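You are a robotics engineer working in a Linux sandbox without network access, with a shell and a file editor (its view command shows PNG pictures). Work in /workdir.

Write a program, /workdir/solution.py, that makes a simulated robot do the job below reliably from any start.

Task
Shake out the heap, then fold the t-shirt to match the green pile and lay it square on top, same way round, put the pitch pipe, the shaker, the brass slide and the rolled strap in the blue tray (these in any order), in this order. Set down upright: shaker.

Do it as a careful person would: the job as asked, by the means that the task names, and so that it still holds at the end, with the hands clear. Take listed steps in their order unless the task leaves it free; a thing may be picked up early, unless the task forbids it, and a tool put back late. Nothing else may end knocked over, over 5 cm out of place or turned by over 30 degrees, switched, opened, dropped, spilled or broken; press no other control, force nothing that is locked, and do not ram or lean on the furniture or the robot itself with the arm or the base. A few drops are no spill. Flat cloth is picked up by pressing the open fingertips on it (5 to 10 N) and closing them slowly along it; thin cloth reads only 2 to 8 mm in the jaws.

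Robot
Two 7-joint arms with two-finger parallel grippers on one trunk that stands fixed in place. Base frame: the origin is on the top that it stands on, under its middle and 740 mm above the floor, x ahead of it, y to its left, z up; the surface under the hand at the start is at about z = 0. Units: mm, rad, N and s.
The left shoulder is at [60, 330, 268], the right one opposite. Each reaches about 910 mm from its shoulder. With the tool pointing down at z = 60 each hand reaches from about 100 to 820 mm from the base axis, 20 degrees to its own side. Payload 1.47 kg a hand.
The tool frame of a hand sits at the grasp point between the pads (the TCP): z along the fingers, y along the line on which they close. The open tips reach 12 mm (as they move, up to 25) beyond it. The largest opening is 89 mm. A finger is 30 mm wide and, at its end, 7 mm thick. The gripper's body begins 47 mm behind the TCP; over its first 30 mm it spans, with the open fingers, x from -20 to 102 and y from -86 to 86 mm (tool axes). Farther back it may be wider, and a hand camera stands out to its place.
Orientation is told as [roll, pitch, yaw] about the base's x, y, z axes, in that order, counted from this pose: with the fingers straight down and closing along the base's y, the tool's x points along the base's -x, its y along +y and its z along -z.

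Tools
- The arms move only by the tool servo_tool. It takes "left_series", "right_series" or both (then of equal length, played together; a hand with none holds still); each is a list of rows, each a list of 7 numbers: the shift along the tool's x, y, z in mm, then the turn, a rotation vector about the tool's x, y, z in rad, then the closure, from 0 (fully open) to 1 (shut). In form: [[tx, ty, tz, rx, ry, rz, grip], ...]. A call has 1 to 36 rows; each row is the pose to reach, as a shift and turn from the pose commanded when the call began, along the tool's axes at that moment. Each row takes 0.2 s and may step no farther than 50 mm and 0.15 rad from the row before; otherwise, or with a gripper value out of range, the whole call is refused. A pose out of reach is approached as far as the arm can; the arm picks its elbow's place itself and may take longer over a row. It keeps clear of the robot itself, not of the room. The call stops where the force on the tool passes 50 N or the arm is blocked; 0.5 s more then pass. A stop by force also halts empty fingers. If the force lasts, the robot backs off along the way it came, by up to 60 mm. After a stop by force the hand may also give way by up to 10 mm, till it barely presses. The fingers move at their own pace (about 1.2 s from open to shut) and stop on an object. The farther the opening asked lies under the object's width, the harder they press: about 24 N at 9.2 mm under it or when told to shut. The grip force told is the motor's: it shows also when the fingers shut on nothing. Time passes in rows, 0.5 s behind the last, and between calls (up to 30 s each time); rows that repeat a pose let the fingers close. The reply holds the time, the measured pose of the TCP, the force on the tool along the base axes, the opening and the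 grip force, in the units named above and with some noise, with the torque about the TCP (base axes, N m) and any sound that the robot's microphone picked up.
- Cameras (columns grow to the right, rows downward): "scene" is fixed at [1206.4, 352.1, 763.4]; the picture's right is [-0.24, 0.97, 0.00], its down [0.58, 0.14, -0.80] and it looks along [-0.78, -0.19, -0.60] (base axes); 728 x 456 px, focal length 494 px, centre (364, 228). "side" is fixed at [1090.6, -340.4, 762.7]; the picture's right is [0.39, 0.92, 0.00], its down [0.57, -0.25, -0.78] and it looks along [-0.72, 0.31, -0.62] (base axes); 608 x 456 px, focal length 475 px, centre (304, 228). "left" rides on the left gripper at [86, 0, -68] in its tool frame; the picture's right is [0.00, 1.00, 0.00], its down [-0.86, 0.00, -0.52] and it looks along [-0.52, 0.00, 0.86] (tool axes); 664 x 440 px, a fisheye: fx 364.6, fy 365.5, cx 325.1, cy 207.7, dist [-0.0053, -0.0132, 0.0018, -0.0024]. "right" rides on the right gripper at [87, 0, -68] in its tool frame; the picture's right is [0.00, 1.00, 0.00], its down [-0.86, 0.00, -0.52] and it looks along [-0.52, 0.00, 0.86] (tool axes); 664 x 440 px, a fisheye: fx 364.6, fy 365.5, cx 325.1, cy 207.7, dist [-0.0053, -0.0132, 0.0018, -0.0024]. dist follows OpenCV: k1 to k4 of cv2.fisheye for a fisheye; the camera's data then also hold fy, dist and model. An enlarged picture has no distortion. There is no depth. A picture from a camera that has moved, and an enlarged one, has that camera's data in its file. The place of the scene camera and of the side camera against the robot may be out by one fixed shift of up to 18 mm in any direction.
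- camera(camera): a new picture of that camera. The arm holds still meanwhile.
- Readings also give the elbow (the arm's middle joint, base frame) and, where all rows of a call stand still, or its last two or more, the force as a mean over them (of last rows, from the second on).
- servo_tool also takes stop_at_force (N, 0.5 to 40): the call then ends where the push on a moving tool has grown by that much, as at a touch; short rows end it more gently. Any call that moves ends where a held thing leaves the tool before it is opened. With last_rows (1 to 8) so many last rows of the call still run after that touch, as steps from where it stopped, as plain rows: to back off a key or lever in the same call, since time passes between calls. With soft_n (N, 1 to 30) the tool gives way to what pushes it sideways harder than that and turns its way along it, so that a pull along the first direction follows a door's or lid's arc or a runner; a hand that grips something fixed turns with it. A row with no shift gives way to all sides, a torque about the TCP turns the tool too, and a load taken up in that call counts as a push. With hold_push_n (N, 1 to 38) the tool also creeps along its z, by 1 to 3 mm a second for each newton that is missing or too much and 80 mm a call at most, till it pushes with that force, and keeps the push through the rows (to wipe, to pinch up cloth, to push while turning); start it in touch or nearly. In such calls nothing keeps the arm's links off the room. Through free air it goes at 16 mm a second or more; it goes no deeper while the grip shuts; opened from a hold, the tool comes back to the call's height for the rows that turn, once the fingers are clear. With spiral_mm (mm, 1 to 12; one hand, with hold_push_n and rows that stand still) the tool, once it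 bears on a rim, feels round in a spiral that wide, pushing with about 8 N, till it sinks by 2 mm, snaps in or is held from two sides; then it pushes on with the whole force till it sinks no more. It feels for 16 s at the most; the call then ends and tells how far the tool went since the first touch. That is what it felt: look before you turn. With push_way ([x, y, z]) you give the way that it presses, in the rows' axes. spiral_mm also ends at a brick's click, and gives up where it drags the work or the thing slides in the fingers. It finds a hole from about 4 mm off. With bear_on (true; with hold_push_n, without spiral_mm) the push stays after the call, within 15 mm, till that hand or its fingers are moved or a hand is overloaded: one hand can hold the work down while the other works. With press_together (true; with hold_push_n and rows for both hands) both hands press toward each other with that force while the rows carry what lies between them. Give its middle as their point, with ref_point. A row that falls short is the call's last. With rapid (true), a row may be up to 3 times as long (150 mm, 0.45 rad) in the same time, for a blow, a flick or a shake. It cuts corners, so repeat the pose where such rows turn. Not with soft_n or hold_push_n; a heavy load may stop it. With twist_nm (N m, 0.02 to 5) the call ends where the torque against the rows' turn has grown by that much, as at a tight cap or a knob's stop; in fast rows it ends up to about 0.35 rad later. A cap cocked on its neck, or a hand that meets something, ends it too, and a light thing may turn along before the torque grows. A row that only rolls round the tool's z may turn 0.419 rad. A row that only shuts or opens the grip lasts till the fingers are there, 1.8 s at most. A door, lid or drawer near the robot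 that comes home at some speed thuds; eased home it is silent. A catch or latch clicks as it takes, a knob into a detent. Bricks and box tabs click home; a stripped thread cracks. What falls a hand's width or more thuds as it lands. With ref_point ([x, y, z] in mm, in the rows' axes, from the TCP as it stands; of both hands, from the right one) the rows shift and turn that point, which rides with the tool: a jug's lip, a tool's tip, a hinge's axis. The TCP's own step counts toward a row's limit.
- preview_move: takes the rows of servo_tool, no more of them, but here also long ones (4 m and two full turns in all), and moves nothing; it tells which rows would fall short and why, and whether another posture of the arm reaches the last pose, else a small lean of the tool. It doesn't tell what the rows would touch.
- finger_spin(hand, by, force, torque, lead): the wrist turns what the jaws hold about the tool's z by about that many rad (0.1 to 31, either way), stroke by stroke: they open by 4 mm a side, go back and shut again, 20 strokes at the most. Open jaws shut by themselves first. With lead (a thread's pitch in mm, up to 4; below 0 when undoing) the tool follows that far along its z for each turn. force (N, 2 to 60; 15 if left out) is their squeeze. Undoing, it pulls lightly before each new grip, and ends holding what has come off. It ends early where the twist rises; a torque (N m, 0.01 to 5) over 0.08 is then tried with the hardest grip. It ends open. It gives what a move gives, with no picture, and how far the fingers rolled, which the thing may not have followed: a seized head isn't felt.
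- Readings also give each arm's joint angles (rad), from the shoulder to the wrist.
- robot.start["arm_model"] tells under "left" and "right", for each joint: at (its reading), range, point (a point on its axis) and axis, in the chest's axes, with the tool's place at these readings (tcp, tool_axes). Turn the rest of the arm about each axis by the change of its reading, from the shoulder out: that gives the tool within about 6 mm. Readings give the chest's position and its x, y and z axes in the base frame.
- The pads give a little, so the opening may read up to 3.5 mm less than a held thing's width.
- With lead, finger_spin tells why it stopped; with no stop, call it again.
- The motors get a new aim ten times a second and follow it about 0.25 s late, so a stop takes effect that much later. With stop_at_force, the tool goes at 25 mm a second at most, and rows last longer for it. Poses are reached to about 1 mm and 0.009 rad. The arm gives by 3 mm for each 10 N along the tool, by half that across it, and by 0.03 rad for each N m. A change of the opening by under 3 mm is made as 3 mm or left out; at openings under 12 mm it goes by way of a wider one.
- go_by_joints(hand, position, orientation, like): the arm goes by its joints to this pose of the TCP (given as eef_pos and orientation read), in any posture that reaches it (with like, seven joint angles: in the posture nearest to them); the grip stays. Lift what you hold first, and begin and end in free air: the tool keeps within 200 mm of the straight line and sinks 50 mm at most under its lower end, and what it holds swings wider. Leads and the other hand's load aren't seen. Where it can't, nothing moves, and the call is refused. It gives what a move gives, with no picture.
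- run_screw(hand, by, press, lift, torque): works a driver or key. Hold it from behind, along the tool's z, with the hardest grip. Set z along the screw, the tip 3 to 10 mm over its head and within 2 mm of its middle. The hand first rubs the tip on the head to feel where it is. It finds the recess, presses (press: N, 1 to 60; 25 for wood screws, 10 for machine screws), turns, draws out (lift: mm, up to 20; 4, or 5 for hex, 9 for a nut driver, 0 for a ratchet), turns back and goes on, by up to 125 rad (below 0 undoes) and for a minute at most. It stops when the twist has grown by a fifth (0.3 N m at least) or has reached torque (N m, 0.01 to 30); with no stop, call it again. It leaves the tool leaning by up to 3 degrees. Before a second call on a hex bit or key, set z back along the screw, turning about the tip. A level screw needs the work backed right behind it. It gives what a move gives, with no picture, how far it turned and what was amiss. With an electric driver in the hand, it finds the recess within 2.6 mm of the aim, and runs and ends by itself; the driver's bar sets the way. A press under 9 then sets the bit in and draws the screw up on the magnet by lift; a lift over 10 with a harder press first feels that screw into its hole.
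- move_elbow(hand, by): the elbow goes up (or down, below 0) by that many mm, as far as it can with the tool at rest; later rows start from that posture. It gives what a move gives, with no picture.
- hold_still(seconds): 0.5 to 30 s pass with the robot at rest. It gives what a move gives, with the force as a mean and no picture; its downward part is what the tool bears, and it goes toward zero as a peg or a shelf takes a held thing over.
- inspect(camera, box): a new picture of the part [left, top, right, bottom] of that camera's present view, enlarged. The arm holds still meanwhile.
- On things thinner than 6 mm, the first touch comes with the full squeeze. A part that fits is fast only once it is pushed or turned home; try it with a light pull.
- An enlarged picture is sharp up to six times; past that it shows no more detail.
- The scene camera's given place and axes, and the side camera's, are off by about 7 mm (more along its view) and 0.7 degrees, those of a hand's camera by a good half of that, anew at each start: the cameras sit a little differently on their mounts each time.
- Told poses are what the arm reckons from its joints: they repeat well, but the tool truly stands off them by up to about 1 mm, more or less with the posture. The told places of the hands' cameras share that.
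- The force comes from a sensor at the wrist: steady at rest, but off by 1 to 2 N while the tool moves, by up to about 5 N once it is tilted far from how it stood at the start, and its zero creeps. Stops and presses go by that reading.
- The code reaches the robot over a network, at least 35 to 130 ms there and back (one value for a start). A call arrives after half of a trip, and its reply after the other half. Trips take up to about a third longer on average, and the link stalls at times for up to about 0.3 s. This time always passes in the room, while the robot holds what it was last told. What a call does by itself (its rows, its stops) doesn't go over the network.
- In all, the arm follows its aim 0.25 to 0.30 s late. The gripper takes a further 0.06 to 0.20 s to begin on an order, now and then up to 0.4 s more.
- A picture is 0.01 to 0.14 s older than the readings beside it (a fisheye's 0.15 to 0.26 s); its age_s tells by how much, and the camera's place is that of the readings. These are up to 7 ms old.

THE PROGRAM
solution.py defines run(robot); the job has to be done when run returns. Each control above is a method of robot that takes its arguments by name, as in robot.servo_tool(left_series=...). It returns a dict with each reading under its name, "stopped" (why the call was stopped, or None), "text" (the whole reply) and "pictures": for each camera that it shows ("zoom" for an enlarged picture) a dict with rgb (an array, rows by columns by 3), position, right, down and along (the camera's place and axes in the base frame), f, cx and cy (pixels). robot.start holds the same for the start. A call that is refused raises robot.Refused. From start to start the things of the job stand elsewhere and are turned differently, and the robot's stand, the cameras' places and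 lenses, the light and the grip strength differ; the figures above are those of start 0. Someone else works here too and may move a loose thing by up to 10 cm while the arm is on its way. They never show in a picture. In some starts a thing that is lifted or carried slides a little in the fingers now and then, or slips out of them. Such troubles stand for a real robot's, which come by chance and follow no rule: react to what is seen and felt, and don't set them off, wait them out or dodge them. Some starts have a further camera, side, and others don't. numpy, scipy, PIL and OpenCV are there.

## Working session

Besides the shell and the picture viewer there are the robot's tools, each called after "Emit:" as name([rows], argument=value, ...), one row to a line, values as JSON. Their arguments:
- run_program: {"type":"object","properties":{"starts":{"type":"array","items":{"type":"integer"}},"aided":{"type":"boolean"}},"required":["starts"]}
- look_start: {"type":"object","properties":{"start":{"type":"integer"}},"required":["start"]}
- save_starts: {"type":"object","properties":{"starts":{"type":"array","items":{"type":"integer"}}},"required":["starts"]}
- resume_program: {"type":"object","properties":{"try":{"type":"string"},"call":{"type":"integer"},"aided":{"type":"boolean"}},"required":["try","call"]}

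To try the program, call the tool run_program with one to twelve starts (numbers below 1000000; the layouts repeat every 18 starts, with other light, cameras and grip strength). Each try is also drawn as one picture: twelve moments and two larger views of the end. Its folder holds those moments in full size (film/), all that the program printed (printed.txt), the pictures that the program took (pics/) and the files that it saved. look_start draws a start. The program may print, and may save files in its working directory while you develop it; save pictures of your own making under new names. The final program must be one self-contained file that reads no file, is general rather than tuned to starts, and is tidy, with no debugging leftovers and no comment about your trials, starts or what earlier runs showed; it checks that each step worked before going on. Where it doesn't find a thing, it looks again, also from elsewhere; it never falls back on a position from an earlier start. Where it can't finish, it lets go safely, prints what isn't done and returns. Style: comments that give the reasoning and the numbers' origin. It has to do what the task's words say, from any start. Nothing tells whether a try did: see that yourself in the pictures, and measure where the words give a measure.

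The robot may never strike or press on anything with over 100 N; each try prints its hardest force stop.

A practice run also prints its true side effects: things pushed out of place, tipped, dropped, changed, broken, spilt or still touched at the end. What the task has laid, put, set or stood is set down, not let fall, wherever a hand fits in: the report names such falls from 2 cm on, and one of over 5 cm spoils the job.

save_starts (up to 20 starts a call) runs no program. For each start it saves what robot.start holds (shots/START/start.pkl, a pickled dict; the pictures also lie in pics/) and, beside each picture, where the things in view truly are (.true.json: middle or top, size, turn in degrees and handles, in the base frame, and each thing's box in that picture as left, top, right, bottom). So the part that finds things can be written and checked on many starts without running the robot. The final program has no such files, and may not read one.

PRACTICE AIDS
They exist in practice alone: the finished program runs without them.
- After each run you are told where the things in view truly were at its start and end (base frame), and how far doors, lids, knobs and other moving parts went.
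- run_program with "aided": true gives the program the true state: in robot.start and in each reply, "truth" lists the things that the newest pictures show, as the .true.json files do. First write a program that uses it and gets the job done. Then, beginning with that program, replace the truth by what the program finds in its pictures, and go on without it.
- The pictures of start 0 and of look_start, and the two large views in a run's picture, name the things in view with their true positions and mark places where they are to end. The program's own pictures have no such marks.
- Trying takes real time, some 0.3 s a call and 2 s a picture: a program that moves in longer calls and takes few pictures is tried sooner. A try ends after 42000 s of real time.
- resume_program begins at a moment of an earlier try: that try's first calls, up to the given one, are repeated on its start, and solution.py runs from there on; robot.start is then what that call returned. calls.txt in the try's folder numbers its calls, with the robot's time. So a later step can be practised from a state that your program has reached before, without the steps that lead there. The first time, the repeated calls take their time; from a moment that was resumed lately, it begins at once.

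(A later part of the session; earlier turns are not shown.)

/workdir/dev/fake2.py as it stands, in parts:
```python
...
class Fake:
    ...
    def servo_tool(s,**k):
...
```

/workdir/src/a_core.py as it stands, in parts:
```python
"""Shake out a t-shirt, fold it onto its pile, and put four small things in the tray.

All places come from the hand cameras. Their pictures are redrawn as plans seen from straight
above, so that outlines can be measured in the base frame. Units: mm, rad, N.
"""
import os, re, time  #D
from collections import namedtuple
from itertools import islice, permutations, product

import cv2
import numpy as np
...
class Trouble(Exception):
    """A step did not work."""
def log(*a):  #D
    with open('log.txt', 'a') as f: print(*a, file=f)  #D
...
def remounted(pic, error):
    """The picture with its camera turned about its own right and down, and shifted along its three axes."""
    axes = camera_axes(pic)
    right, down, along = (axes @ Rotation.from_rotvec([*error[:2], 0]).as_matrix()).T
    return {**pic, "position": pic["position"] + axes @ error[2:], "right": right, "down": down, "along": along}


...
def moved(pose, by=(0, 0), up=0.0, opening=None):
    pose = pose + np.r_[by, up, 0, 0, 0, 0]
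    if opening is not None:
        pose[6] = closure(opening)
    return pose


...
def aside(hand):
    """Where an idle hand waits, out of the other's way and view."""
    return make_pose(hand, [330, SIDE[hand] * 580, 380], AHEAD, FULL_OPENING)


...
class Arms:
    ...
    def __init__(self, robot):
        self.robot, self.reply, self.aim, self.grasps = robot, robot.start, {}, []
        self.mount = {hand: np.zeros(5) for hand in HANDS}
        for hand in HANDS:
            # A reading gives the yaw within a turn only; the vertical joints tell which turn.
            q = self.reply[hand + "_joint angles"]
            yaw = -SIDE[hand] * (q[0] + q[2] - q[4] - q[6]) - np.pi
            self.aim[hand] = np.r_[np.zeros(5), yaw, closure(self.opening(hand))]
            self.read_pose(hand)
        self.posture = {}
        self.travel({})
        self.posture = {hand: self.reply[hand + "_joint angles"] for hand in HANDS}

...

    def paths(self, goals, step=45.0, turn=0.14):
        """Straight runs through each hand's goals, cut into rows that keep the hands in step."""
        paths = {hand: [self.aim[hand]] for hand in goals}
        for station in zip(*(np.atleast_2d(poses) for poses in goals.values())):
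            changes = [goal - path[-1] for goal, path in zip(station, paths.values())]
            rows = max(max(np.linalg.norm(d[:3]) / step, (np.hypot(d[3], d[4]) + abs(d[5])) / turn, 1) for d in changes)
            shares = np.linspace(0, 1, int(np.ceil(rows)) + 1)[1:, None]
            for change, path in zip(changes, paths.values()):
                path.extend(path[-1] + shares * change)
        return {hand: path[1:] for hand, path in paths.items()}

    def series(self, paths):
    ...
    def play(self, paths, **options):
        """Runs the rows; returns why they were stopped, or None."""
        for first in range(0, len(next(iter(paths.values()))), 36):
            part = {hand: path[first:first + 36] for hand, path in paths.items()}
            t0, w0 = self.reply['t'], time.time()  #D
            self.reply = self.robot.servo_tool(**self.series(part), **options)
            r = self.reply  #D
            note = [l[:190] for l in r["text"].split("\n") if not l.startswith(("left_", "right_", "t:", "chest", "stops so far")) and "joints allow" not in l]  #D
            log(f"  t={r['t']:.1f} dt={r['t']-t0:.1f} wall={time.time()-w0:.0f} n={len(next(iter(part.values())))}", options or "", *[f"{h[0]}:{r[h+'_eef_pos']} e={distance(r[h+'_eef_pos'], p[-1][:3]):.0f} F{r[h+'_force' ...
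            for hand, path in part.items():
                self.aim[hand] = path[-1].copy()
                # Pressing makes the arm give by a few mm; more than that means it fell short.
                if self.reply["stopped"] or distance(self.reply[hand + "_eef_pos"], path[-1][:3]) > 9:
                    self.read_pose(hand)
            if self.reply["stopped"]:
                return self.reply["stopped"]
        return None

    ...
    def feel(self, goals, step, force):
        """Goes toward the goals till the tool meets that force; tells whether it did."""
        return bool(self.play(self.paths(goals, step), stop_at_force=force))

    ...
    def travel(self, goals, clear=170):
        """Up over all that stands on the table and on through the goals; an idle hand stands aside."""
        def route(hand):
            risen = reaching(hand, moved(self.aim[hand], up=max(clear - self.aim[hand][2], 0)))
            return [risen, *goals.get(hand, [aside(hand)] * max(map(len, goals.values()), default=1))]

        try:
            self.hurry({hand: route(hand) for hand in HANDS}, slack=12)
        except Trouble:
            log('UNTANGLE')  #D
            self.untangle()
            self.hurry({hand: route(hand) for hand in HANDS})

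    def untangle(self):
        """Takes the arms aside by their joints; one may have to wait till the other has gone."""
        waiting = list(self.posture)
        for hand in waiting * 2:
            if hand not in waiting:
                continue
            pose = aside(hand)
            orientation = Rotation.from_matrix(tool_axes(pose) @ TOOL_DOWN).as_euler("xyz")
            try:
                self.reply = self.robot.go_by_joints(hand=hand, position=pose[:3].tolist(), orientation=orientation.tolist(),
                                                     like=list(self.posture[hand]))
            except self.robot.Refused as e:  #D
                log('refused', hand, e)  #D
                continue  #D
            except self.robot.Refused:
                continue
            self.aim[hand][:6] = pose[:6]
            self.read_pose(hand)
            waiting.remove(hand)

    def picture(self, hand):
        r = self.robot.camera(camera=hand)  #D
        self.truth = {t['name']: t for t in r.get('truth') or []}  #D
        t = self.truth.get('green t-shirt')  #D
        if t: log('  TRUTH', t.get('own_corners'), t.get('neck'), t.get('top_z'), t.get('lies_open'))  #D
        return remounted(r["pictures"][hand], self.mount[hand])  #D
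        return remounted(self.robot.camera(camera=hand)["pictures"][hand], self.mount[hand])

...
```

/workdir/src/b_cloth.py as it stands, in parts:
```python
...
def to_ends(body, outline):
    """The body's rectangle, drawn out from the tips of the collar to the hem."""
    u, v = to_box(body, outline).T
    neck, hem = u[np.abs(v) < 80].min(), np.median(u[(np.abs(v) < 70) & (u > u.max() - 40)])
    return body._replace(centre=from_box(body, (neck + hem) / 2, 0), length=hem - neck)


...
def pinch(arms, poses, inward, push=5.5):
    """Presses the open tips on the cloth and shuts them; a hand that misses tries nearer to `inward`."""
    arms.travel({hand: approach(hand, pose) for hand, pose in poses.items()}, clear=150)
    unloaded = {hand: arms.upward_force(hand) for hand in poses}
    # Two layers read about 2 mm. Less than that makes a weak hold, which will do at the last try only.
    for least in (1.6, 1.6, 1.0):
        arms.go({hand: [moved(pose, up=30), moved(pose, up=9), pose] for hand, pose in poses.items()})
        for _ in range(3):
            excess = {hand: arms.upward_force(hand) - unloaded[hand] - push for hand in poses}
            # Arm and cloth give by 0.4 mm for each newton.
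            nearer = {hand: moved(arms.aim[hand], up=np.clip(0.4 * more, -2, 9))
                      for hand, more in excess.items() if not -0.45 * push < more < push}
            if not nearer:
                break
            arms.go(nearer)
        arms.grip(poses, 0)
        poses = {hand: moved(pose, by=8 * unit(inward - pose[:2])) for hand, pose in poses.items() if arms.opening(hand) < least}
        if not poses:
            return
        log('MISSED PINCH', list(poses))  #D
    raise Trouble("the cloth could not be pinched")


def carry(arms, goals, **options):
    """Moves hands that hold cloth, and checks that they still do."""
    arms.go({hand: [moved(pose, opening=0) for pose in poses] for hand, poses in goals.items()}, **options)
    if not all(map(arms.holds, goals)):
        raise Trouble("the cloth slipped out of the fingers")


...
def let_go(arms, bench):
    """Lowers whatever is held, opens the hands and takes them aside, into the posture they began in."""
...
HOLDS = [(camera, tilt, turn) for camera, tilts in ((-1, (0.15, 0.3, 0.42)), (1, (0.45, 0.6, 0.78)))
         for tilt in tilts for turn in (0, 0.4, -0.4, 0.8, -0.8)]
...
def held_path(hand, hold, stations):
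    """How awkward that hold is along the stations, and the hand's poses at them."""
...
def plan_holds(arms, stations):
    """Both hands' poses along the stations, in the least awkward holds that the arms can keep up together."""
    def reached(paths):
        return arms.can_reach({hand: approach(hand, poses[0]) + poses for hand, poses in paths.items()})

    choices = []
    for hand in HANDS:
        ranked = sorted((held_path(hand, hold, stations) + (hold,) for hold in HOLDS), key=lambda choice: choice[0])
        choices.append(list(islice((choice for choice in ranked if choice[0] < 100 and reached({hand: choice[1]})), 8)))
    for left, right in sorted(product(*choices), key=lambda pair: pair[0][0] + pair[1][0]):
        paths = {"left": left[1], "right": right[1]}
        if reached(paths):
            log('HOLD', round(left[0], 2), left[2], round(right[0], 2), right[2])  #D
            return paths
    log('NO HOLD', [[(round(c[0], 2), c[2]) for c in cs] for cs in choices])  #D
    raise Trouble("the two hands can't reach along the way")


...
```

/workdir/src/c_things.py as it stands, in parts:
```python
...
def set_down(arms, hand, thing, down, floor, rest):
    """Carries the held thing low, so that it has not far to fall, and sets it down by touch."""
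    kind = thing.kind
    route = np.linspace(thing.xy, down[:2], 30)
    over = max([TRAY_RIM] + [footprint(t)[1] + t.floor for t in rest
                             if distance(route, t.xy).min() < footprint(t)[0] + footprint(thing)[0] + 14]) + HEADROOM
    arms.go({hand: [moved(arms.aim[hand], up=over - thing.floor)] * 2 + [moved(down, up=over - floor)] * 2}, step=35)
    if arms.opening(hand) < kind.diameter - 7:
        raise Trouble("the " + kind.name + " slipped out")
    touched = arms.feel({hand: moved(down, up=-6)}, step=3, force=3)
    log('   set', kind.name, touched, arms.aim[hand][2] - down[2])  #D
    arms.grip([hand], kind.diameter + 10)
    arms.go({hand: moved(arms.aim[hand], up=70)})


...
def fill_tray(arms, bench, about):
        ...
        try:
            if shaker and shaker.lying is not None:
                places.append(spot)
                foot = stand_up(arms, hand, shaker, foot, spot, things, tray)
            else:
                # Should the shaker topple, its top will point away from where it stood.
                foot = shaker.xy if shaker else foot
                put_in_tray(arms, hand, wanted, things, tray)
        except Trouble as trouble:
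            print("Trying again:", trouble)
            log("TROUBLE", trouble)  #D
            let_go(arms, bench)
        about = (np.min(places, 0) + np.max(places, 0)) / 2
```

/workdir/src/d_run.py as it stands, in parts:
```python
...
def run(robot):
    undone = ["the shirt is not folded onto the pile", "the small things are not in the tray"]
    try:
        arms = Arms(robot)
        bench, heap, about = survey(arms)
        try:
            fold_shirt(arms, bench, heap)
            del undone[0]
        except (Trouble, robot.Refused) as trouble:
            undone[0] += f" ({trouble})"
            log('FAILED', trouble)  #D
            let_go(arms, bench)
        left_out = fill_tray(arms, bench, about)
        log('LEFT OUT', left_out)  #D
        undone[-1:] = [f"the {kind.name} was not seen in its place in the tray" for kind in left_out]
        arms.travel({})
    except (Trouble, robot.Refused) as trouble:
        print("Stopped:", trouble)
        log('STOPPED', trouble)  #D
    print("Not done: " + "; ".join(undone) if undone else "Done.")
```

Emit:
run_program(starts=[208,202,149,133,23,25,181,160], aided=true)

```text
start 208: the program ran to its end; ended at 103 s after 81 calls; force stops 0; side effects: none; picture: runs/021_start208/film.png
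truly, at the start (base frame, mm): green t-shirt middle [617.0, -477.0, 34.0], its own corners (two of the hem, then the upper outer ends) [[548.0, -483.0, 2.0], [604.0, -479.0, 1.0], [653.0, -569.0, 1.0], [551.0, -401.0, 5.0]], the middle of its top edge [708.0, -475.0, 2.0], 21% lying open; pitch pipe middle [241.0, 303.0, 9.0], turned -80.0 degrees; lesson box top [445.0, 314.0, 4.0], turned -88.0 degrees; shaker middle [244.0, 231.0, 26.0], turned -81.0 degrees; brass slide middle [309.0, 314.0, 25.0], turned -85.0 degrees; rolled strap middle [319.0, 214.0, 20.0], turned -84.0 degrees; blue tray middle [445.0, 314.0, 18.0], turned -88.0 degrees; napkin middle [632.0, 312.0, 18.0], its own corners [[656.0, 421.0, 1.0], [612.0, 339.0, 2.0], [596.0, 180.0, 1.0], [684.0, 289.0, 1.0]], 26% lying open; folded green t-shirt middle [330.0, -397.0, 39.0], turned -84.0 degrees; folded green t-shirt middle [330.0, -390.0, 18.0], turned -87.0 degrees; shirt board middle [327.0, -394.0, 4.0], turned -85.0 degrees
truly, at the end (base frame, mm): green t-shirt middle [617.0, -477.0, 34.0], its own corners (two of the hem, then the upper outer ends) [[548.0, -483.0, 2.0], [604.0, -479.0, 1.0], [653.0, -569.0, 1.0], [551.0, -401.0, 5.0]], the middle of its top edge [708.0, -475.0, 2.0], 21% lying open; pitch pipe middle [481.0, 340.0, 13.0], turned -79.0 degrees; lesson box top [445.0, 314.0, 4.0], turned -88.0 degrees; shaker middle [411.0, 277.0, 30.0], turned -79.0 degrees; brass slide middle [484.0, 276.0, 29.0], turned -83.0 degrees; rolled strap middle [407.0, 342.0, 24.0], turned -82.0 degrees; folded green t-shirt middle [330.0, -397.0, 39.0], turned -84.0 degrees; folded green t-shirt middle [330.0, -390.0, 18.0], turned -87.0 degrees; blue tray middle [445.0, 314.0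, 18.0], turned -88.0 degrees; shirt board middle [327.0, -394.0, 4.0], turned -85.0 degrees
left out []

start 202: the program ran to its end; ended at 114 s after 81 calls; force stops 0; side effects: none; picture: runs/021_start202/film.png
truly, at the start (base frame, mm): green t-shirt middle [633.0, -293.0, 34.0], its own corners (two of the hem, then the upper outer ends) [[564.0, -286.0, 2.0], [620.0, -292.0, 1.0], [652.0, -389.0, 1.0], [581.0, -206.0, 5.0]], the middle of its top edge [723.0, -306.0, 2.0], 21% lying open; pitch pipe middle [228.0, 506.0, 9.0], turned -77.0 degrees; lesson box top [439.0, 499.0, 4.0], turned -90.0 degrees; shaker middle [239.0, 416.0, 26.0], turned -61.0 degrees; brass slide middle [305.0, 524.0, 25.0], turned -86.0 degrees; rolled strap middle [309.0, 445.0, 20.0], turned -87.0 degrees; folded green t-shirt middle [335.0, -202.0, 39.0], turned -110.0 degrees; folded green t-shirt middle [333.0, -196.0, 18.0], turned -112.0 degrees; shirt board middle [333.0, -198.0, 4.0], turned -111.0 degrees
truly, at the end (base frame, mm): green t-shirt middle [633.0, -293.0, 34.0], its own corners (two of the hem, then the upper outer ends) [[564.0, -286.0, 2.0], [620.0, -292.0, 1.0], [652.0, -389.0, 1.0], [581.0, -206.0, 5.0]], the middle of its top edge [723.0, -306.0, 2.0], 21% lying open; pitch pipe middle [476.0, 526.0, 13.0], turned -79.0 degrees; lesson box top [439.0, 500.0, 4.0], turned -90.0 degrees; shaker middle [405.0, 463.0, 30.0], turned -61.0 degrees; brass slide middle [477.0, 458.0, 29.0], turned -86.0 degrees; rolled strap middle [402.0, 529.0, 24.0], turned -87.0 degrees; blue tray middle [439.0, 500.0, 18.0], turned -90.0 degrees
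left out []

start 149: the program ran to its end; ended at 121 s after 94 calls; force stops 0; side effects: none; picture: runs/021_start149/film.png
truly, at the start (base frame, mm): green t-shirt middle [636.0, -382.0, 34.0], its own corners (two of the hem, then the upper outer ends) [[567.0, -385.0, 2.0], [623.0, -383.0, 1.0], [668.0, -474.0, 1.0], [573.0, -303.0, 5.0]], the middle of its top edge [728.0, -383.0, 2.0], 21% lying open; pitch pipe middle [238.0, 414.0, 9.0], turned -92.0 degrees; lesson box top [452.0, 422.0, 4.0], turned -87.0 degrees; shaker middle [238.0, 312.0, 26.0], turned -81.0 degrees; brass slide middle [300.0, 413.0, 25.0], turned -90.0 degrees; rolled strap middle [317.0, 319.0, 20.0], turned -87.0 degrees; blue tray middle [452.0, 422.0, 18.0], turned -87.0 degrees
truly, at the end (base frame, mm): green t-shirt middle [636.0, -382.0, 34.0], its own corners (two of the hem, then the upper outer ends) [[567.0, -385.0, 2.0], [623.0, -383.0, 1.0], [668.0, -474.0, 1.0], [573.0, -303.0, 5.0]], the middle of its top edge [728.0, -383.0, 2.0], 21% lying open; pitch pipe middle [488.0, 448.0, 13.0], turned -89.0 degrees; lesson box top [452.0, 422.0, 4.0], turned -87.0 degrees; shaker middle [421.0, 385.0, 30.0], turned -78.0 degrees; brass slide middle [493.0, 382.0, 29.0], turned -83.0 degrees; rolled strap middle [415.0, 449.0, 24.0], turned -82.0 degrees; folded green t-shirt middle [351.0, -368.0, 39.0], turned -104.0 degrees; blue tray middle [452.0, 422.0, 18.0], turned -87.0 degrees; folded green t-shirt middle [349.0, -366.0, 18.0], turned -107.0 degrees; shirt board middle [349.0, -364.0, 4.0], turned -105.0 degrees
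Trying again: the rolled strap was missed
left out []

start 133: the program ran to its end; ended at 107 s after 81 calls; force stops 0; side effects: none; picture: runs/021_start133/film.png
truly, at the start (base frame, mm): green t-shirt middle [568.0, -67.0, 34.0], its own corners (two of the hem, then the upper outer ends) [[499.0, -64.0, 2.0], [554.0, -67.0, 1.0], [592.0, -162.0, 1.0], [512.0, 17.0, 5.0]], the middle of its top edge [659.0, -77.0, 2.0], 21% lying open; pitch pipe middle [198.0, 662.0, 9.0], turned -78.0 degrees; lesson box top [395.0, 679.0, 4.0], turned -90.0 degrees; shaker middle [172.0, 573.0, 26.0], turned -104.0 degrees; brass slide middle [264.0, 651.0, 25.0], turned -73.0 degrees; rolled strap middle [256.0, 580.0, 20.0], turned -93.0 degrees; folded green t-shirt middle [275.0, -93.0, 39.0], turned -94.0 degrees; folded green t-shirt middle [273.0, -93.0, 18.0], turned -96.0 degrees; shirt board middle [272.0, -89.0, 4.0], turned -95.0 degrees
truly, at the end (base frame, mm): green t-shirt middle [568.0, -67.0, 34.0], its own corners (two of the hem, then the upper outer ends) [[499.0, -64.0, 2.0], [554.0, -67.0, 1.0], [592.0, -162.0, 1.0], [512.0, 17.0, 5.0]], the middle of its top edge [659.0, -77.0, 2.0], 21% lying open; pitch pipe middle [434.0, 705.0, 13.0], turned -79.0 degrees; lesson box top [395.0, 679.0, 4.0], turned -90.0 degrees; shaker middle [362.0, 643.0, 30.0], turned -104.0 degrees; brass slide middle [434.0, 639.0, 29.0], turned -72.0 degrees; rolled strap middle [358.0, 708.0, 24.0], turned -93.0 degrees; blue tray middle [395.0, 679.0, 18.0], turned -90.0 degrees
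left out []

start 23: the program ran to its end; ended at 108 s after 81 calls; force stops 0; side effects: none; picture: runs/021_start23/film.png
truly, at the start (base frame, mm): green t-shirt middle [636.0, -382.0, 34.0], its own corners (two of the hem, then the upper outer ends) [[567.0, -385.0, 2.0], [623.0, -383.0, 1.0], [668.0, -474.0, 1.0], [573.0, -303.0, 5.0]], the middle of its top edge [728.0, -383.0, 2.0], 21% lying open; pitch pipe middle [238.0, 414.0, 9.0], turned -92.0 degrees; lesson box top [452.0, 422.0, 4.0], turned -87.0 degrees; shaker middle [238.0, 312.0, 26.0], turned -81.0 degrees; brass slide middle [300.0, 413.0, 25.0], turned -90.0 degrees; rolled strap middle [317.0, 319.0, 20.0], turned -87.0 degrees; blue tray middle [452.0, 422.0, 18.0], turned -87.0 degrees; napkin middle [632.0, 412.0, 18.0], its own corners [[656.0, 521.0, 1.0], [612.0, 439.0, 2.0], [596.0, 280.0, 1.0], [684.0, 389.0, 1.0]], 26% lying open; folded green t-shirt middle [351.0, -368.0, 39.0], turned -104.0 degrees; folded green t-shirt middle [349.0, -366.0, 18.0], turned -107.0 degrees; shirt board middle [349.0, -364.0, 4.0], turned -105.0 degrees
truly, at the end (base frame, mm): green t-shirt middle [636.0, -382.0, 34.0], its own corners (two of the hem, then the upper outer ends) [[567.0, -385.0, 2.0], [623.0, -383.0, 1.0], [668.0, -474.0, 1.0], [573.0, -303.0, 5.0]], the middle of its top edge [728.0, -383.0, 2.0], 21% lying open; pitch pipe middle [488.0, 447.0, 13.0], turned -89.0 degrees; lesson box top [452.0, 422.0, 4.0], turned -87.0 degrees; shaker middle [421.0, 381.0, 30.0], turned -78.0 degrees; brass slide middle [493.0, 382.0, 29.0], turned -87.0 degrees; rolled strap middle [414.0, 449.0, 24.0], turned -83.0 degrees; folded green t-shirt middle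 [351.0, -368.0, 39.0], turned -104.0 degrees; blue tray middle [452.0, 422.0, 18.0], turned -87.0 degrees; folded green t-shirt middle [349.0, -366.0, 18.0], turned -107.0 degrees; shirt board middle [349.0, -364.0, 4.0], turned -105.0 degrees
left out []

start 25: the program ran to its end; ended at 110 s after 81 calls; force stops 0; side effects: none; picture: runs/021_start25/film.png
truly, at the start (base frame, mm): green t-shirt middle [568.0, -67.0, 34.0], its own corners (two of the hem, then the upper outer ends) [[499.0, -64.0, 2.0], [554.0, -67.0, 1.0], [592.0, -162.0, 1.0], [512.0, 17.0, 5.0]], the middle of its top edge [659.0, -77.0, 2.0], 21% lying open; pitch pipe middle [198.0, 662.0, 9.0], turned -78.0 degrees; lesson box top [395.0, 679.0, 4.0], turned -90.0 degrees; shaker middle [172.0, 573.0, 26.0], turned -104.0 degrees; brass slide middle [264.0, 651.0, 25.0], turned -73.0 degrees; rolled strap middle [256.0, 580.0, 20.0], turned -93.0 degrees; folded green t-shirt middle [275.0, -93.0, 39.0], turned -94.0 degrees; folded green t-shirt middle [273.0, -93.0, 18.0], turned -96.0 degrees; shirt board middle [272.0, -89.0, 4.0], turned -95.0 degrees; blue tray middle [395.0, 679.0, 18.0], turned -90.0 degrees
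truly, at the end (base frame, mm): green t-shirt middle [568.0, -67.0, 34.0], its own corners (two of the hem, then the upper outer ends) [[499.0, -64.0, 2.0], [554.0, -67.0, 1.0], [592.0, -162.0, 1.0], [512.0, 17.0, 5.0]], the middle of its top edge [659.0, -77.0, 2.0], 21% lying open; pitch pipe middle [432.0, 704.0, 13.0], turned -78.0 degrees; lesson box top [395.0, 679.0, 4.0], turned -90.0 degrees; shaker middle [361.0, 643.0, 30.0], turned -101.0 degrees; brass slide middle [433.0, 639.0, 29.0], turned -72.0 degrees; rolled strap middle [358.0, 707.0, 24.0], turned -93.0 degrees; blue tray middle [395.0, 679.0, 18.0], turned -90.0 degrees
left out []

start 181: the program ran to its end; ended at 110 s after 86 calls; force stops 0; side effects: none; picture: runs/021_start181/film.png
truly, at the start (base frame, mm): green t-shirt middle [577.0, -372.0, 34.0], its own corners (two of the hem, then the upper outer ends) [[508.0, -367.0, 2.0], [563.0, -372.0, 1.0], [598.0, -468.0, 1.0], [524.0, -286.0, 5.0]], the middle of its top edge [667.0, -385.0, 2.0], 21% lying open; pitch pipe middle [184.0, 424.0, 9.0], turned -102.0 degrees; lesson box top [398.0, 416.0, 4.0], turned -87.0 degrees; shaker middle [175.0, 321.0, 26.0], turned -107.0 degrees; brass slide middle [259.0, 407.0, 25.0], turned -60.0 degrees; rolled strap middle [256.0, 332.0, 20.0], turned -99.0 degrees
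truly, at the end (base frame, mm): green t-shirt middle [577.0, -372.0, 34.0], its own corners (two of the hem, then the upper outer ends) [[508.0, -367.0, 2.0], [563.0, -372.0, 1.0], [598.0, -468.0, 1.0], [524.0, -286.0, 5.0]], the middle of its top edge [667.0, -385.0, 2.0], 21% lying open; pitch pipe middle [434.0, 443.0, 13.0], turned -98.0 degrees; lesson box top [398.0, 416.0, 4.0], turned -87.0 degrees; shaker middle [367.0, 377.0, 30.0], turned -103.0 degrees; brass slide middle [439.0, 376.0, 29.0], turned -56.0 degrees; rolled strap middle [357.0, 442.0, 24.0], turned -95.0 degrees; blue tray middle [398.0, 416.0, 18.0], turned -87.0 degrees; folded green t-shirt middle [289.0, -328.0, 39.0], turned -97.0 degrees; folded green t-shirt middle [288.0, -331.0, 18.0], turned -100.0 degrees
left out []

start 160: the program ran to its end; ended at 115 s after 86 calls; force stops 0; side effects: none; picture: runs/021_start160/film.png
truly, at the start (base frame, mm): green t-shirt middle [524.0, -496.0, 34.0], its own corners (two of the hem, then the upper outer ends) [[455.0, -494.0, 2.0], [511.0, -496.0, 1.0], [550.0, -591.0, 1.0], [467.0, -413.0, 5.0]], the middle of its top edge [616.0, -504.0, 2.0], 21% lying open; pitch pipe middle [135.0, 216.0, 9.0], turned -98.0 degrees; lesson box top [347.0, 190.0, 4.0], turned -94.0 degrees; shaker middle [149.0, 149.0, 26.0], turned -82.0 degrees; brass slide middle [220.0, 204.0, 25.0], turned -91.0 degrees; rolled strap middle [218.0, 113.0, 20.0], turned -82.0 degrees; napkin middle [532.0, 212.0, 18.0], its own corners [[556.0, 321.0, 1.0], [512.0, 239.0, 2.0], [496.0, 80.0, 1.0], [584.0, 189.0, 1.0]], 26% lying open; blue tray middle [347.0, 190.0, 18.0], turned -94.0 degrees
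truly, at the end (base frame, mm): green t-shirt middle [524.0, -496.0, 34.0], its own corners (two of the hem, then the upper outer ends) [[455.0, -494.0, 2.0], [511.0, -496.0, 1.0], [550.0, -591.0, 1.0], [467.0, -413.0, 5.0]], the middle of its top edge [616.0, -504.0, 2.0], 21% lying open; pitch pipe middle [387.0, 211.0, 13.0], turned -86.0 degrees; lesson box top [347.0, 190.0, 4.0], turned -94.0 degrees; shaker middle [311.0, 156.0, 30.0], turned -85.0 degrees; brass slide middle [381.0, 144.0, 29.0], turned -94.0 degrees; rolled strap middle [315.0, 219.0, 24.0], turned -126.0 degrees; folded green t-shirt middle [243.0, -573.0, 39.0], turned -110.0 degrees; folded green t-shirt middle [241.0, -566.0, 18.0], turned -113.0 degrees; shirt board middle [241.0, -569.0, 4.0], turned -111.0 degrees; blue tray middle [347.0, 190.0, 18.0], turned -94.0 degrees
Trying again: the rolled strap was missed
left out []
```

```bash
cd /workdir; for s in 149 160; do echo == $s; grep -B8 -A7 "TROUBLE" runs/021_start$s/log.txt | grep -v -E "SKETCH" | sed -E 's/ r:\[[^E]*E\[[^]]*\]//; s/wall=[0-9]+ //; s/ E\[[^]]*\]//' | cut -c1-170; done; grep -H "^   set " runs/021_start*/log.txt | awk '{v=$NF; if (v>2.5||v<-2.5) print $0}' | sed -E 's/runs.//; s/.log.txt//; s/(\.[0-9])[0-9]+/\1/'
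```

```text
== 149
   err ('brass', array([-1.37,  1.51]), 0) ('rolle', array([0.36, 1.46]), 0) ('shake', array([-1.5 , -1.94]), 0) ('pitch', array([-1.97, -0.74]), 0)
grasp rolled strap 6.8 [1. 0.] 0 42.6
  t=49.8 dt=1.8 n=4 {'rapid': True} l:[317.0, 318.9, 145.3] e=1 F[-0.1, 0.2, 0.1] w=62.3
  TRUTH [[567.0, -385.0, 2.0], [623.0, -383.0, 1.0], [668.0, -474.0, 1.0], [573.0, -303.0, 5.0]] [728.0, -383.0, 2.0] 120.0 0.21
   there rolled strap 0.93
  t=50.9 dt=1.1 n=2  l:[317.0, 319.0, 75.3] e=1 F[0.1, 0.2, 0.1] w=62.3
  t=52.7 dt=1.8 n=6 {'stop_at_force': 6} l:[317.7, 319.0, 45.7] e=2 F[0.0, 0.0, -0.3] w=62.3
  t=55.4 dt=2.7 n=1  l:[316.9, 320.0, 45.8] e=0 F[0.0, 0.2, -0.2] w=0.0
TROUBLE the rolled strap was missed
  t=57.2 dt=1.8 n=6 {'rapid': True} l:[329.2, 579.7, 379.3] e=1 F[0.0, 0.6, 0.0] w=76.0
  t=60.5 dt=1.5 n=4 {'rapid': True} l:[356.5, 367.2, 356.8] e=1 F[0.0, -0.8, -0.1] w=88.3
  TRUTH [[567.0, -385.0, 2.0], [623.0, -383.0, 1.0], [668.0, -474.0, 1.0], [573.0, -303.0, 5.0]] [728.0, -383.0, 2.0] 120.0 0.21
   see ('pitch', 0.4, [236.0, 415.0], None) ('pitch', 3.6, [143.0, 740.0], None) ('shake', 0.7, [236.0, 312.0], None) ('rolle', 0.6, [301.0, 227.0], None)
   err ('shake', array([-2.39, -0.21]), 0) ('rolle', array([-0.17,  0.67]), 0) ('pitch', array([-2.21,  0.89]), 0)
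  t=62.0 dt=1.5 n=4 {'rapid': True} l:[296.2, 537.2, 356.6] e=1 F[-0.1, -0.3, -0.1] w=88.3
== 160
   err ('shake', array([-2.52, -0.92]), 0) ('brass', array([-1.11,  0.38]), 0) ('pitch', array([-2.12,  0.41]), 0) ('rolle', array([0.02, 0.91]), 0)
grasp rolled strap 7.2 [1. 0.] 0 24.5
  t=30.5 dt=1.7 n=4 {'rapid': True} l:[214.9, 114.8, 146.8] e=3 F[0.2, 0.1, 0.1] w=62.7
  TRUTH [[455.0, -494.0, 2.0], [511.0, -496.0, 1.0], [550.0, -591.0, 1.0], [467.0, -413.0, 5.0]] [616.0, -504.0, 2.0] 120.0 0.21
   there rolled strap 0.92
  t=32.0 dt=1.5 n=2  l:[215.3, 114.4, 76.6] e=3 F[0.1, 0.3, -0.4] w=62.7
  t=34.0 dt=2.0 n=6 {'stop_at_force': 6} l:[215.5, 113.7, 47.1] e=3 F[-0.2, -0.2, 0.0] w=62.7
  t=35.8 dt=1.8 n=1  l:[215.4, 113.8, 47.0] e=3 F[-0.1, -0.3, 0.1] w=0.0
TROUBLE the rolled strap was missed
  t=37.8 dt=2.0 n=7 {'rapid': True} l:[330.0, 580.2, 379.7] e=0 F[0.3, 0.1, -0.6] w=88.3
  t=41.4 dt=1.9 n=6 {'rapid': True} l:[234.2, 164.9, 355.1] e=1 F[0.2, 0.3, -0.6] w=88.3
  TRUTH [[455.0, -494.0, 2.0], [511.0, -496.0, 1.0], [550.0, -591.0, 1.0], [467.0, -413.0, 5.0]] [616.0, -504.0, 2.0] 120.0 0.21
   see ('pitch', 0.6, [133.0, 215.0], None) ('shake', 0.5, [146.0, 147.0], None) ('brass', 0.9, [219.0, 203.0], None) ('rolle', 0.5, [270.0, 71.0], None)
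   err ('brass', array([-1.3 , -1.16]), 0) ('pitch', array([-1.81, -1.4 ]), 0) ('shake', array([-2.87, -2.37]), 0) ('rolle', array([ 0.08, -0.91]), 0)
grasp rolled strap 7.2 [0.71 0.71] 0 10.7
021_start133:   set brass slide True 2.8
```

```bash
cd /workdir && python3 - <<'EOF'
def sub(path, old, new):
    s = open(path).read()
    assert s.count(old) == 1, (path, old, s.count(old))
    open(path, 'w').write(s.replace(old, new))
A='src/a_core.py'; B='src/b_cloth.py'; C='src/c_things.py'; D='src/d_run.py'
sub(A, '''            self.reply = self.robot.servo_tool(**self.series(part), **options)
''', '''            try:
                self.reply = self.robot.servo_tool(**self.series(part), **options)
            except self.robot.Refused as refusal:
                raise Trouble(f"a move was refused: {refusal}") from refusal
''')
sub(A, '''            except self.robot.Refused as e:  #D
                log('refused', hand, e)  #D
                continue  #D
''', '')
sub(A, '''"""Shake out a t-shirt, fold it onto its pile, and put four small things in the tray.

All places come from the hand cameras. Their pictures are redrawn as plans seen from straight
above, so that outlines can be measured in the base frame. Units: mm, rad, N.
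"""''', '''"""Shake out a t-shirt, fold it onto its pile, and put four small things in the tray.

The shirt is shaken by its sleeves, cast flat and face down by its hem, folded in at the sides,
doubled so that the chest comes up, and laid on the pile with both hands. Each step begins with a
new look and is begun anew if it fails.

All places come from the hand cameras. Their pictures are redrawn as plans seen from straight
above, so that outlines can be measured in the base frame. Sizes of the things are as these plans
show them; sizes of the robot are from its description. Units: mm, rad, N.
"""''')
sub(A, '''    def paths(self, goals, step=45.0, turn=0.14):
        """Straight runs through each hand's goals, cut into rows that keep the hands in step."""''',
'''    def paths(self, goals, step=45.0, turn=0.14):
        """Straight runs through each hand's goals, cut into rows that keep the hands in step.

        A plain row may go 50 mm and 0.15 rad, a rapid one three times as far.
        """''')
sub(A, '''        """Runs the rows; returns why they were stopped, or None."""''', '''        """Runs the rows, at most 36 to a call; returns why they were stopped, or None."""''')
sub(A, '''        self.robot, self.reply, self.aim, self.grasps = robot, robot.start, {}, []
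''', '''        self.robot, self.reply = robot, robot.start
        self.aim = {}     # each hand's commanded pose
        self.grasps = []  # the grasps of small things tried so far
''')
sub(A, '''        self.posture = {}
        self.travel({})
''', '''        # The posture in which the arms first stand aside is the one they go back to when tangled.
        self.posture = {}
        self.travel({})
''')
sub(A, '''        """Up over all that stands on the table and on through the goals; an idle hand stands aside."""''',
'''        """Up over the table and on through the goals; an idle hand stands aside.

        The tallest thing, the heap, is 120 mm high, and the fingertips hang 25 mm under the TCP.
        """''')
sub(B, '''    neck, hem = u[np.abs(v) < 80].min(), np.median(u[(np.abs(v) < 70) & (u > u.max() - 40)])
''', '''    # The collar's tips lie within 80 mm of the middle line.
    middle = u[np.abs(v) < 80]
    neck, hem = middle.min(), np.median(middle[middle > middle.max() - 40])
''')
sub(B, '''def carry(arms, goals, **options):''', '''def carry(arms, goals):''')
sub(B, '''for hand, poses in goals.items()}, **options)
    if not all''', '''for hand, poses in goals.items()})
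    if not all''')
sub(B, "held_path(hand, hold, stations) + (hold,) for hold in HOLDS), key=lambda choice: choice[0])\n",
       "held_path(hand, hold, stations) + (hold,) for hold in HOLDS), key=lambda choice: choice[0])  #D\n"
       "        ranked = sorted((held_path(hand, hold, stations) for hold in HOLDS), key=lambda choice: choice[0])  #F\n")
sub(B, '''    """Presses the open tips on the cloth and shuts them; a hand that misses tries nearer to `inward`."""''',
'''    """Presses the open tips on the cloth and shuts them; a hand that misses tries nearer to `inward`.

    Cloth is gathered under 5 to 10 N; the tips reach deeper as they shut, which adds to `push`.
    """''')
sub(C, '''    touched = arms.feel({hand: moved(down, up=-6)}, step=3, force=3)
    log('   set', kind.name, touched, arms.aim[hand][2] - down[2])  #D''', '''    arms.feel({hand: moved(down, up=-6)}, step=3, force=3)
    log('   set', kind.name, arms.aim[hand][2] - down[2])  #D''')
sub(D, "        except (Trouble, robot.Refused) as trouble:\n            undone", "        except Trouble as trouble:\n            undone")
sub(D, "            log('FAILED', trouble)  #D\n            let_go(arms, bench)\n", "            log('FAILED', trouble)  #D\n")
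sub(B, "return remounted(r[", "return remounted(r[") if False else None
EOF
cat > build.sh <<'EOF'
#!/bin/bash
# usage: build.sh [extra files] -> development build;  build.sh final -> tidy file
cd /workdir
if [ "$1" = final ]; then
  cat src/a_core.py src/b_cloth.py src/c_things.py src/d_run.py | grep -v '  #D$' | sed 's/  #F$//' > solution.py
else
  cat src/a_core.py src/b_cloth.py src/c_things.py src/d_run.py "$@" | grep -v '  #F$' > solution.py
fi
python3 -m py_compile solution.py && wc -l solution.py
EOF
./build.sh final && awk 'length>120 {print FILENAME": "FNR": "length}' solution.py | wc -l && awk 'length>120 {print FNR": "$0}' solution.py; grep -n -E "log\(|sketch|#D|time\.|START|truth" solution.py; python3 -m pyflakes solution.py 2>&1 | head; sed -n '/^def run/,$p' solution.py
```

```text
1383 solution.py
18
227:         first, second = (np.uint8(np.clip(110 * p.rgb[..., 1] / np.median(p.rgb[..., 1][shared]), 0, 255)) for p in plans)
456:                 self.reply = self.robot.go_by_joints(hand=hand, position=pose[:3].tolist(), orientation=orientation.tolist(),
690:         poses = {hand: moved(pose, by=8 * unit(inward - pose[:2])) for hand, pose in poses.items() if arms.opening(hand) < least}
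775:         spot, way = spot_by_corner(outline, i) if heaped and hand == hand_at(outline.mean(0)) else spot_in_corner(outline, i)
792:     carry(arms, in_turn(side_by_side(x, bench.lane, half_gap, 360), side_by_side(x - 255, bench.lane, half_gap - 20, 130),
804:     carry(arms, in_turn(side_by_side(left[0] - 140, bench.lane, half_gap, 220), side_by_side(300, bench.lane, half_gap, 485)))
839:     return [np.r_[(start + end) / 2 + (start - end) / 2 * np.cos(t), (0.36 * span + 8) * np.sin(t) + level + (end_level - level) * t / np.pi]
971:     leaving = [Station(path[-1] + np.r_[on * strip.axis, up], strip.axis, 68, 38) for on, up in ((0, 0), (35, 10), (35, 60), (-80, 170))]
978:     return [np.r_[spot + way * length * on, level + length * up] for on, up in ((0, 0), (0.2, 0.42), (0.55, 0.78), (1, 1))]
1006:     held = [Station(up[0], packet.axis, 62, 40)] + [Station(point, packet.axis, 65, 0) for point in up[1:] + [over_table]]
1009:     leaving = [Station(point, pile.axis, 65, 50) for point in (down[-1], down[-1] + [0, 0, 30], down[-2] + [0, 0, 10], down[-3])]
1090:     return np.hypot(gap.std(), gap.mean() / 2) + 0.7 * (kind is SLIDE and lying is not None), Thing(kind, xy, lying, floor)
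1120:             fits.append(min((fit_thing(plan, outline, *model, floor) for model in models(colour, masks, plan.fill(hull(outline)))),
1187:         return strained + sum(distance(pose[:2], old[:2]) < 10 and distance(pose[3:5], old[3:5]) < 0.1 for old in arms.grasps)
1230:     return np.r_[xy + turned(grasp[:2] - thing.xy, turn), grasp[2] + floor - thing.floor, turned(grasp[3:5], turn), grasp[5] + turn, 1]
1281:     if clearance(grasp, rest, tray) > 4 and arms.can_reach({hand: [moved(grasp, up=100), grasp, moved(down, up=45), down]}):
1287:     set_down(arms, hand, thing, turned_to(hand, thing, grasp, spot, 0, np.sign(camera_way @ upward) * perp(outward)), 0, rest)
1344:             greens = sorted(plan.outlines(plan.green, SMALLEST_SHIRT)[:2], key=lambda o: -box_fill(o) - print_area(plan, o) / area(o))
1056:    r, g, b = np.moveaxis(np.log(plan.rgb + 6), -1, 0)
1057:    wood = plan.seen & (r - b > 0.35) & (r - g > 0.1) & (g > np.log(40))
python3.13: No module named pyflakes
def run(robot):
    undone = ["the shirt is not folded onto the pile", "the small things are not in the tray"]
    try:
        arms = Arms(robot)
        bench, heap, about = survey(arms)
        try:
            fold_shirt(arms, bench, heap)
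            del undone[0]
        except Trouble as trouble:
            undone[0] += f" ({trouble})"
        left_out = fill_tray(arms, bench, about)
        undone[-1:] = [f"the {kind.name} was not seen in its place in the tray" for kind in left_out]
        arms.travel({})
    except (Trouble, robot.Refused) as trouble:
        print("Stopped:", trouble)
    print("Not done: " + "; ".join(undone) if undone else "Done.")
```

```bash
cd /workdir && ls && cat build.sh && wc -l solution.py src/*.py && awk 'length>120 {print FILENAME": "FNR": "length}' solution.py
```

```text
__pycache__
build.sh
dev
pics
runs
shots
solution.py
src
src_014
src_016
src_017
start0
viz
#!/bin/bash
# usage: build.sh [extra files] -> development build;  build.sh final -> tidy file
cd /workdir
if [ "$1" = final ]; then
  cat src/a_core.py src/b_cloth.py src/c_things.py src/d_run.py | grep -v '  #D$' | sed 's/  #F$//' > solution.py
else
  cat src/a_core.py src/b_cloth.py src/c_things.py src/d_run.py "$@" | grep -v '  #F$' > solution.py
fi
python3 -m py_compile solution.py && wc -l solution.py
  1383 solution.py
   529 src/a_core.py
   557 src/b_cloth.py
   301 src/c_things.py
    63 src/d_run.py
    37 src/t_dry.py
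     8 src/t_things.py
     6 src/t_var.py
  2884 total
solution.py: 227: 122
solution.py: 456: 125
solution.py: 690: 129
solution.py: 775: 125
solution.py: 792: 122
solution.py: 804: 126
solution.py: 839: 141
solution.py: 971: 137
solution.py: 978: 123
solution.py: 1006: 122
solution.py: 1009: 129
solution.py: 1090: 123
solution.py: 1120: 131
solution.py: 1187: 126
solution.py: 1230: 135
solution.py: 1281: 124
solution.py: 1287: 126
solution.py: 1344: 134
```

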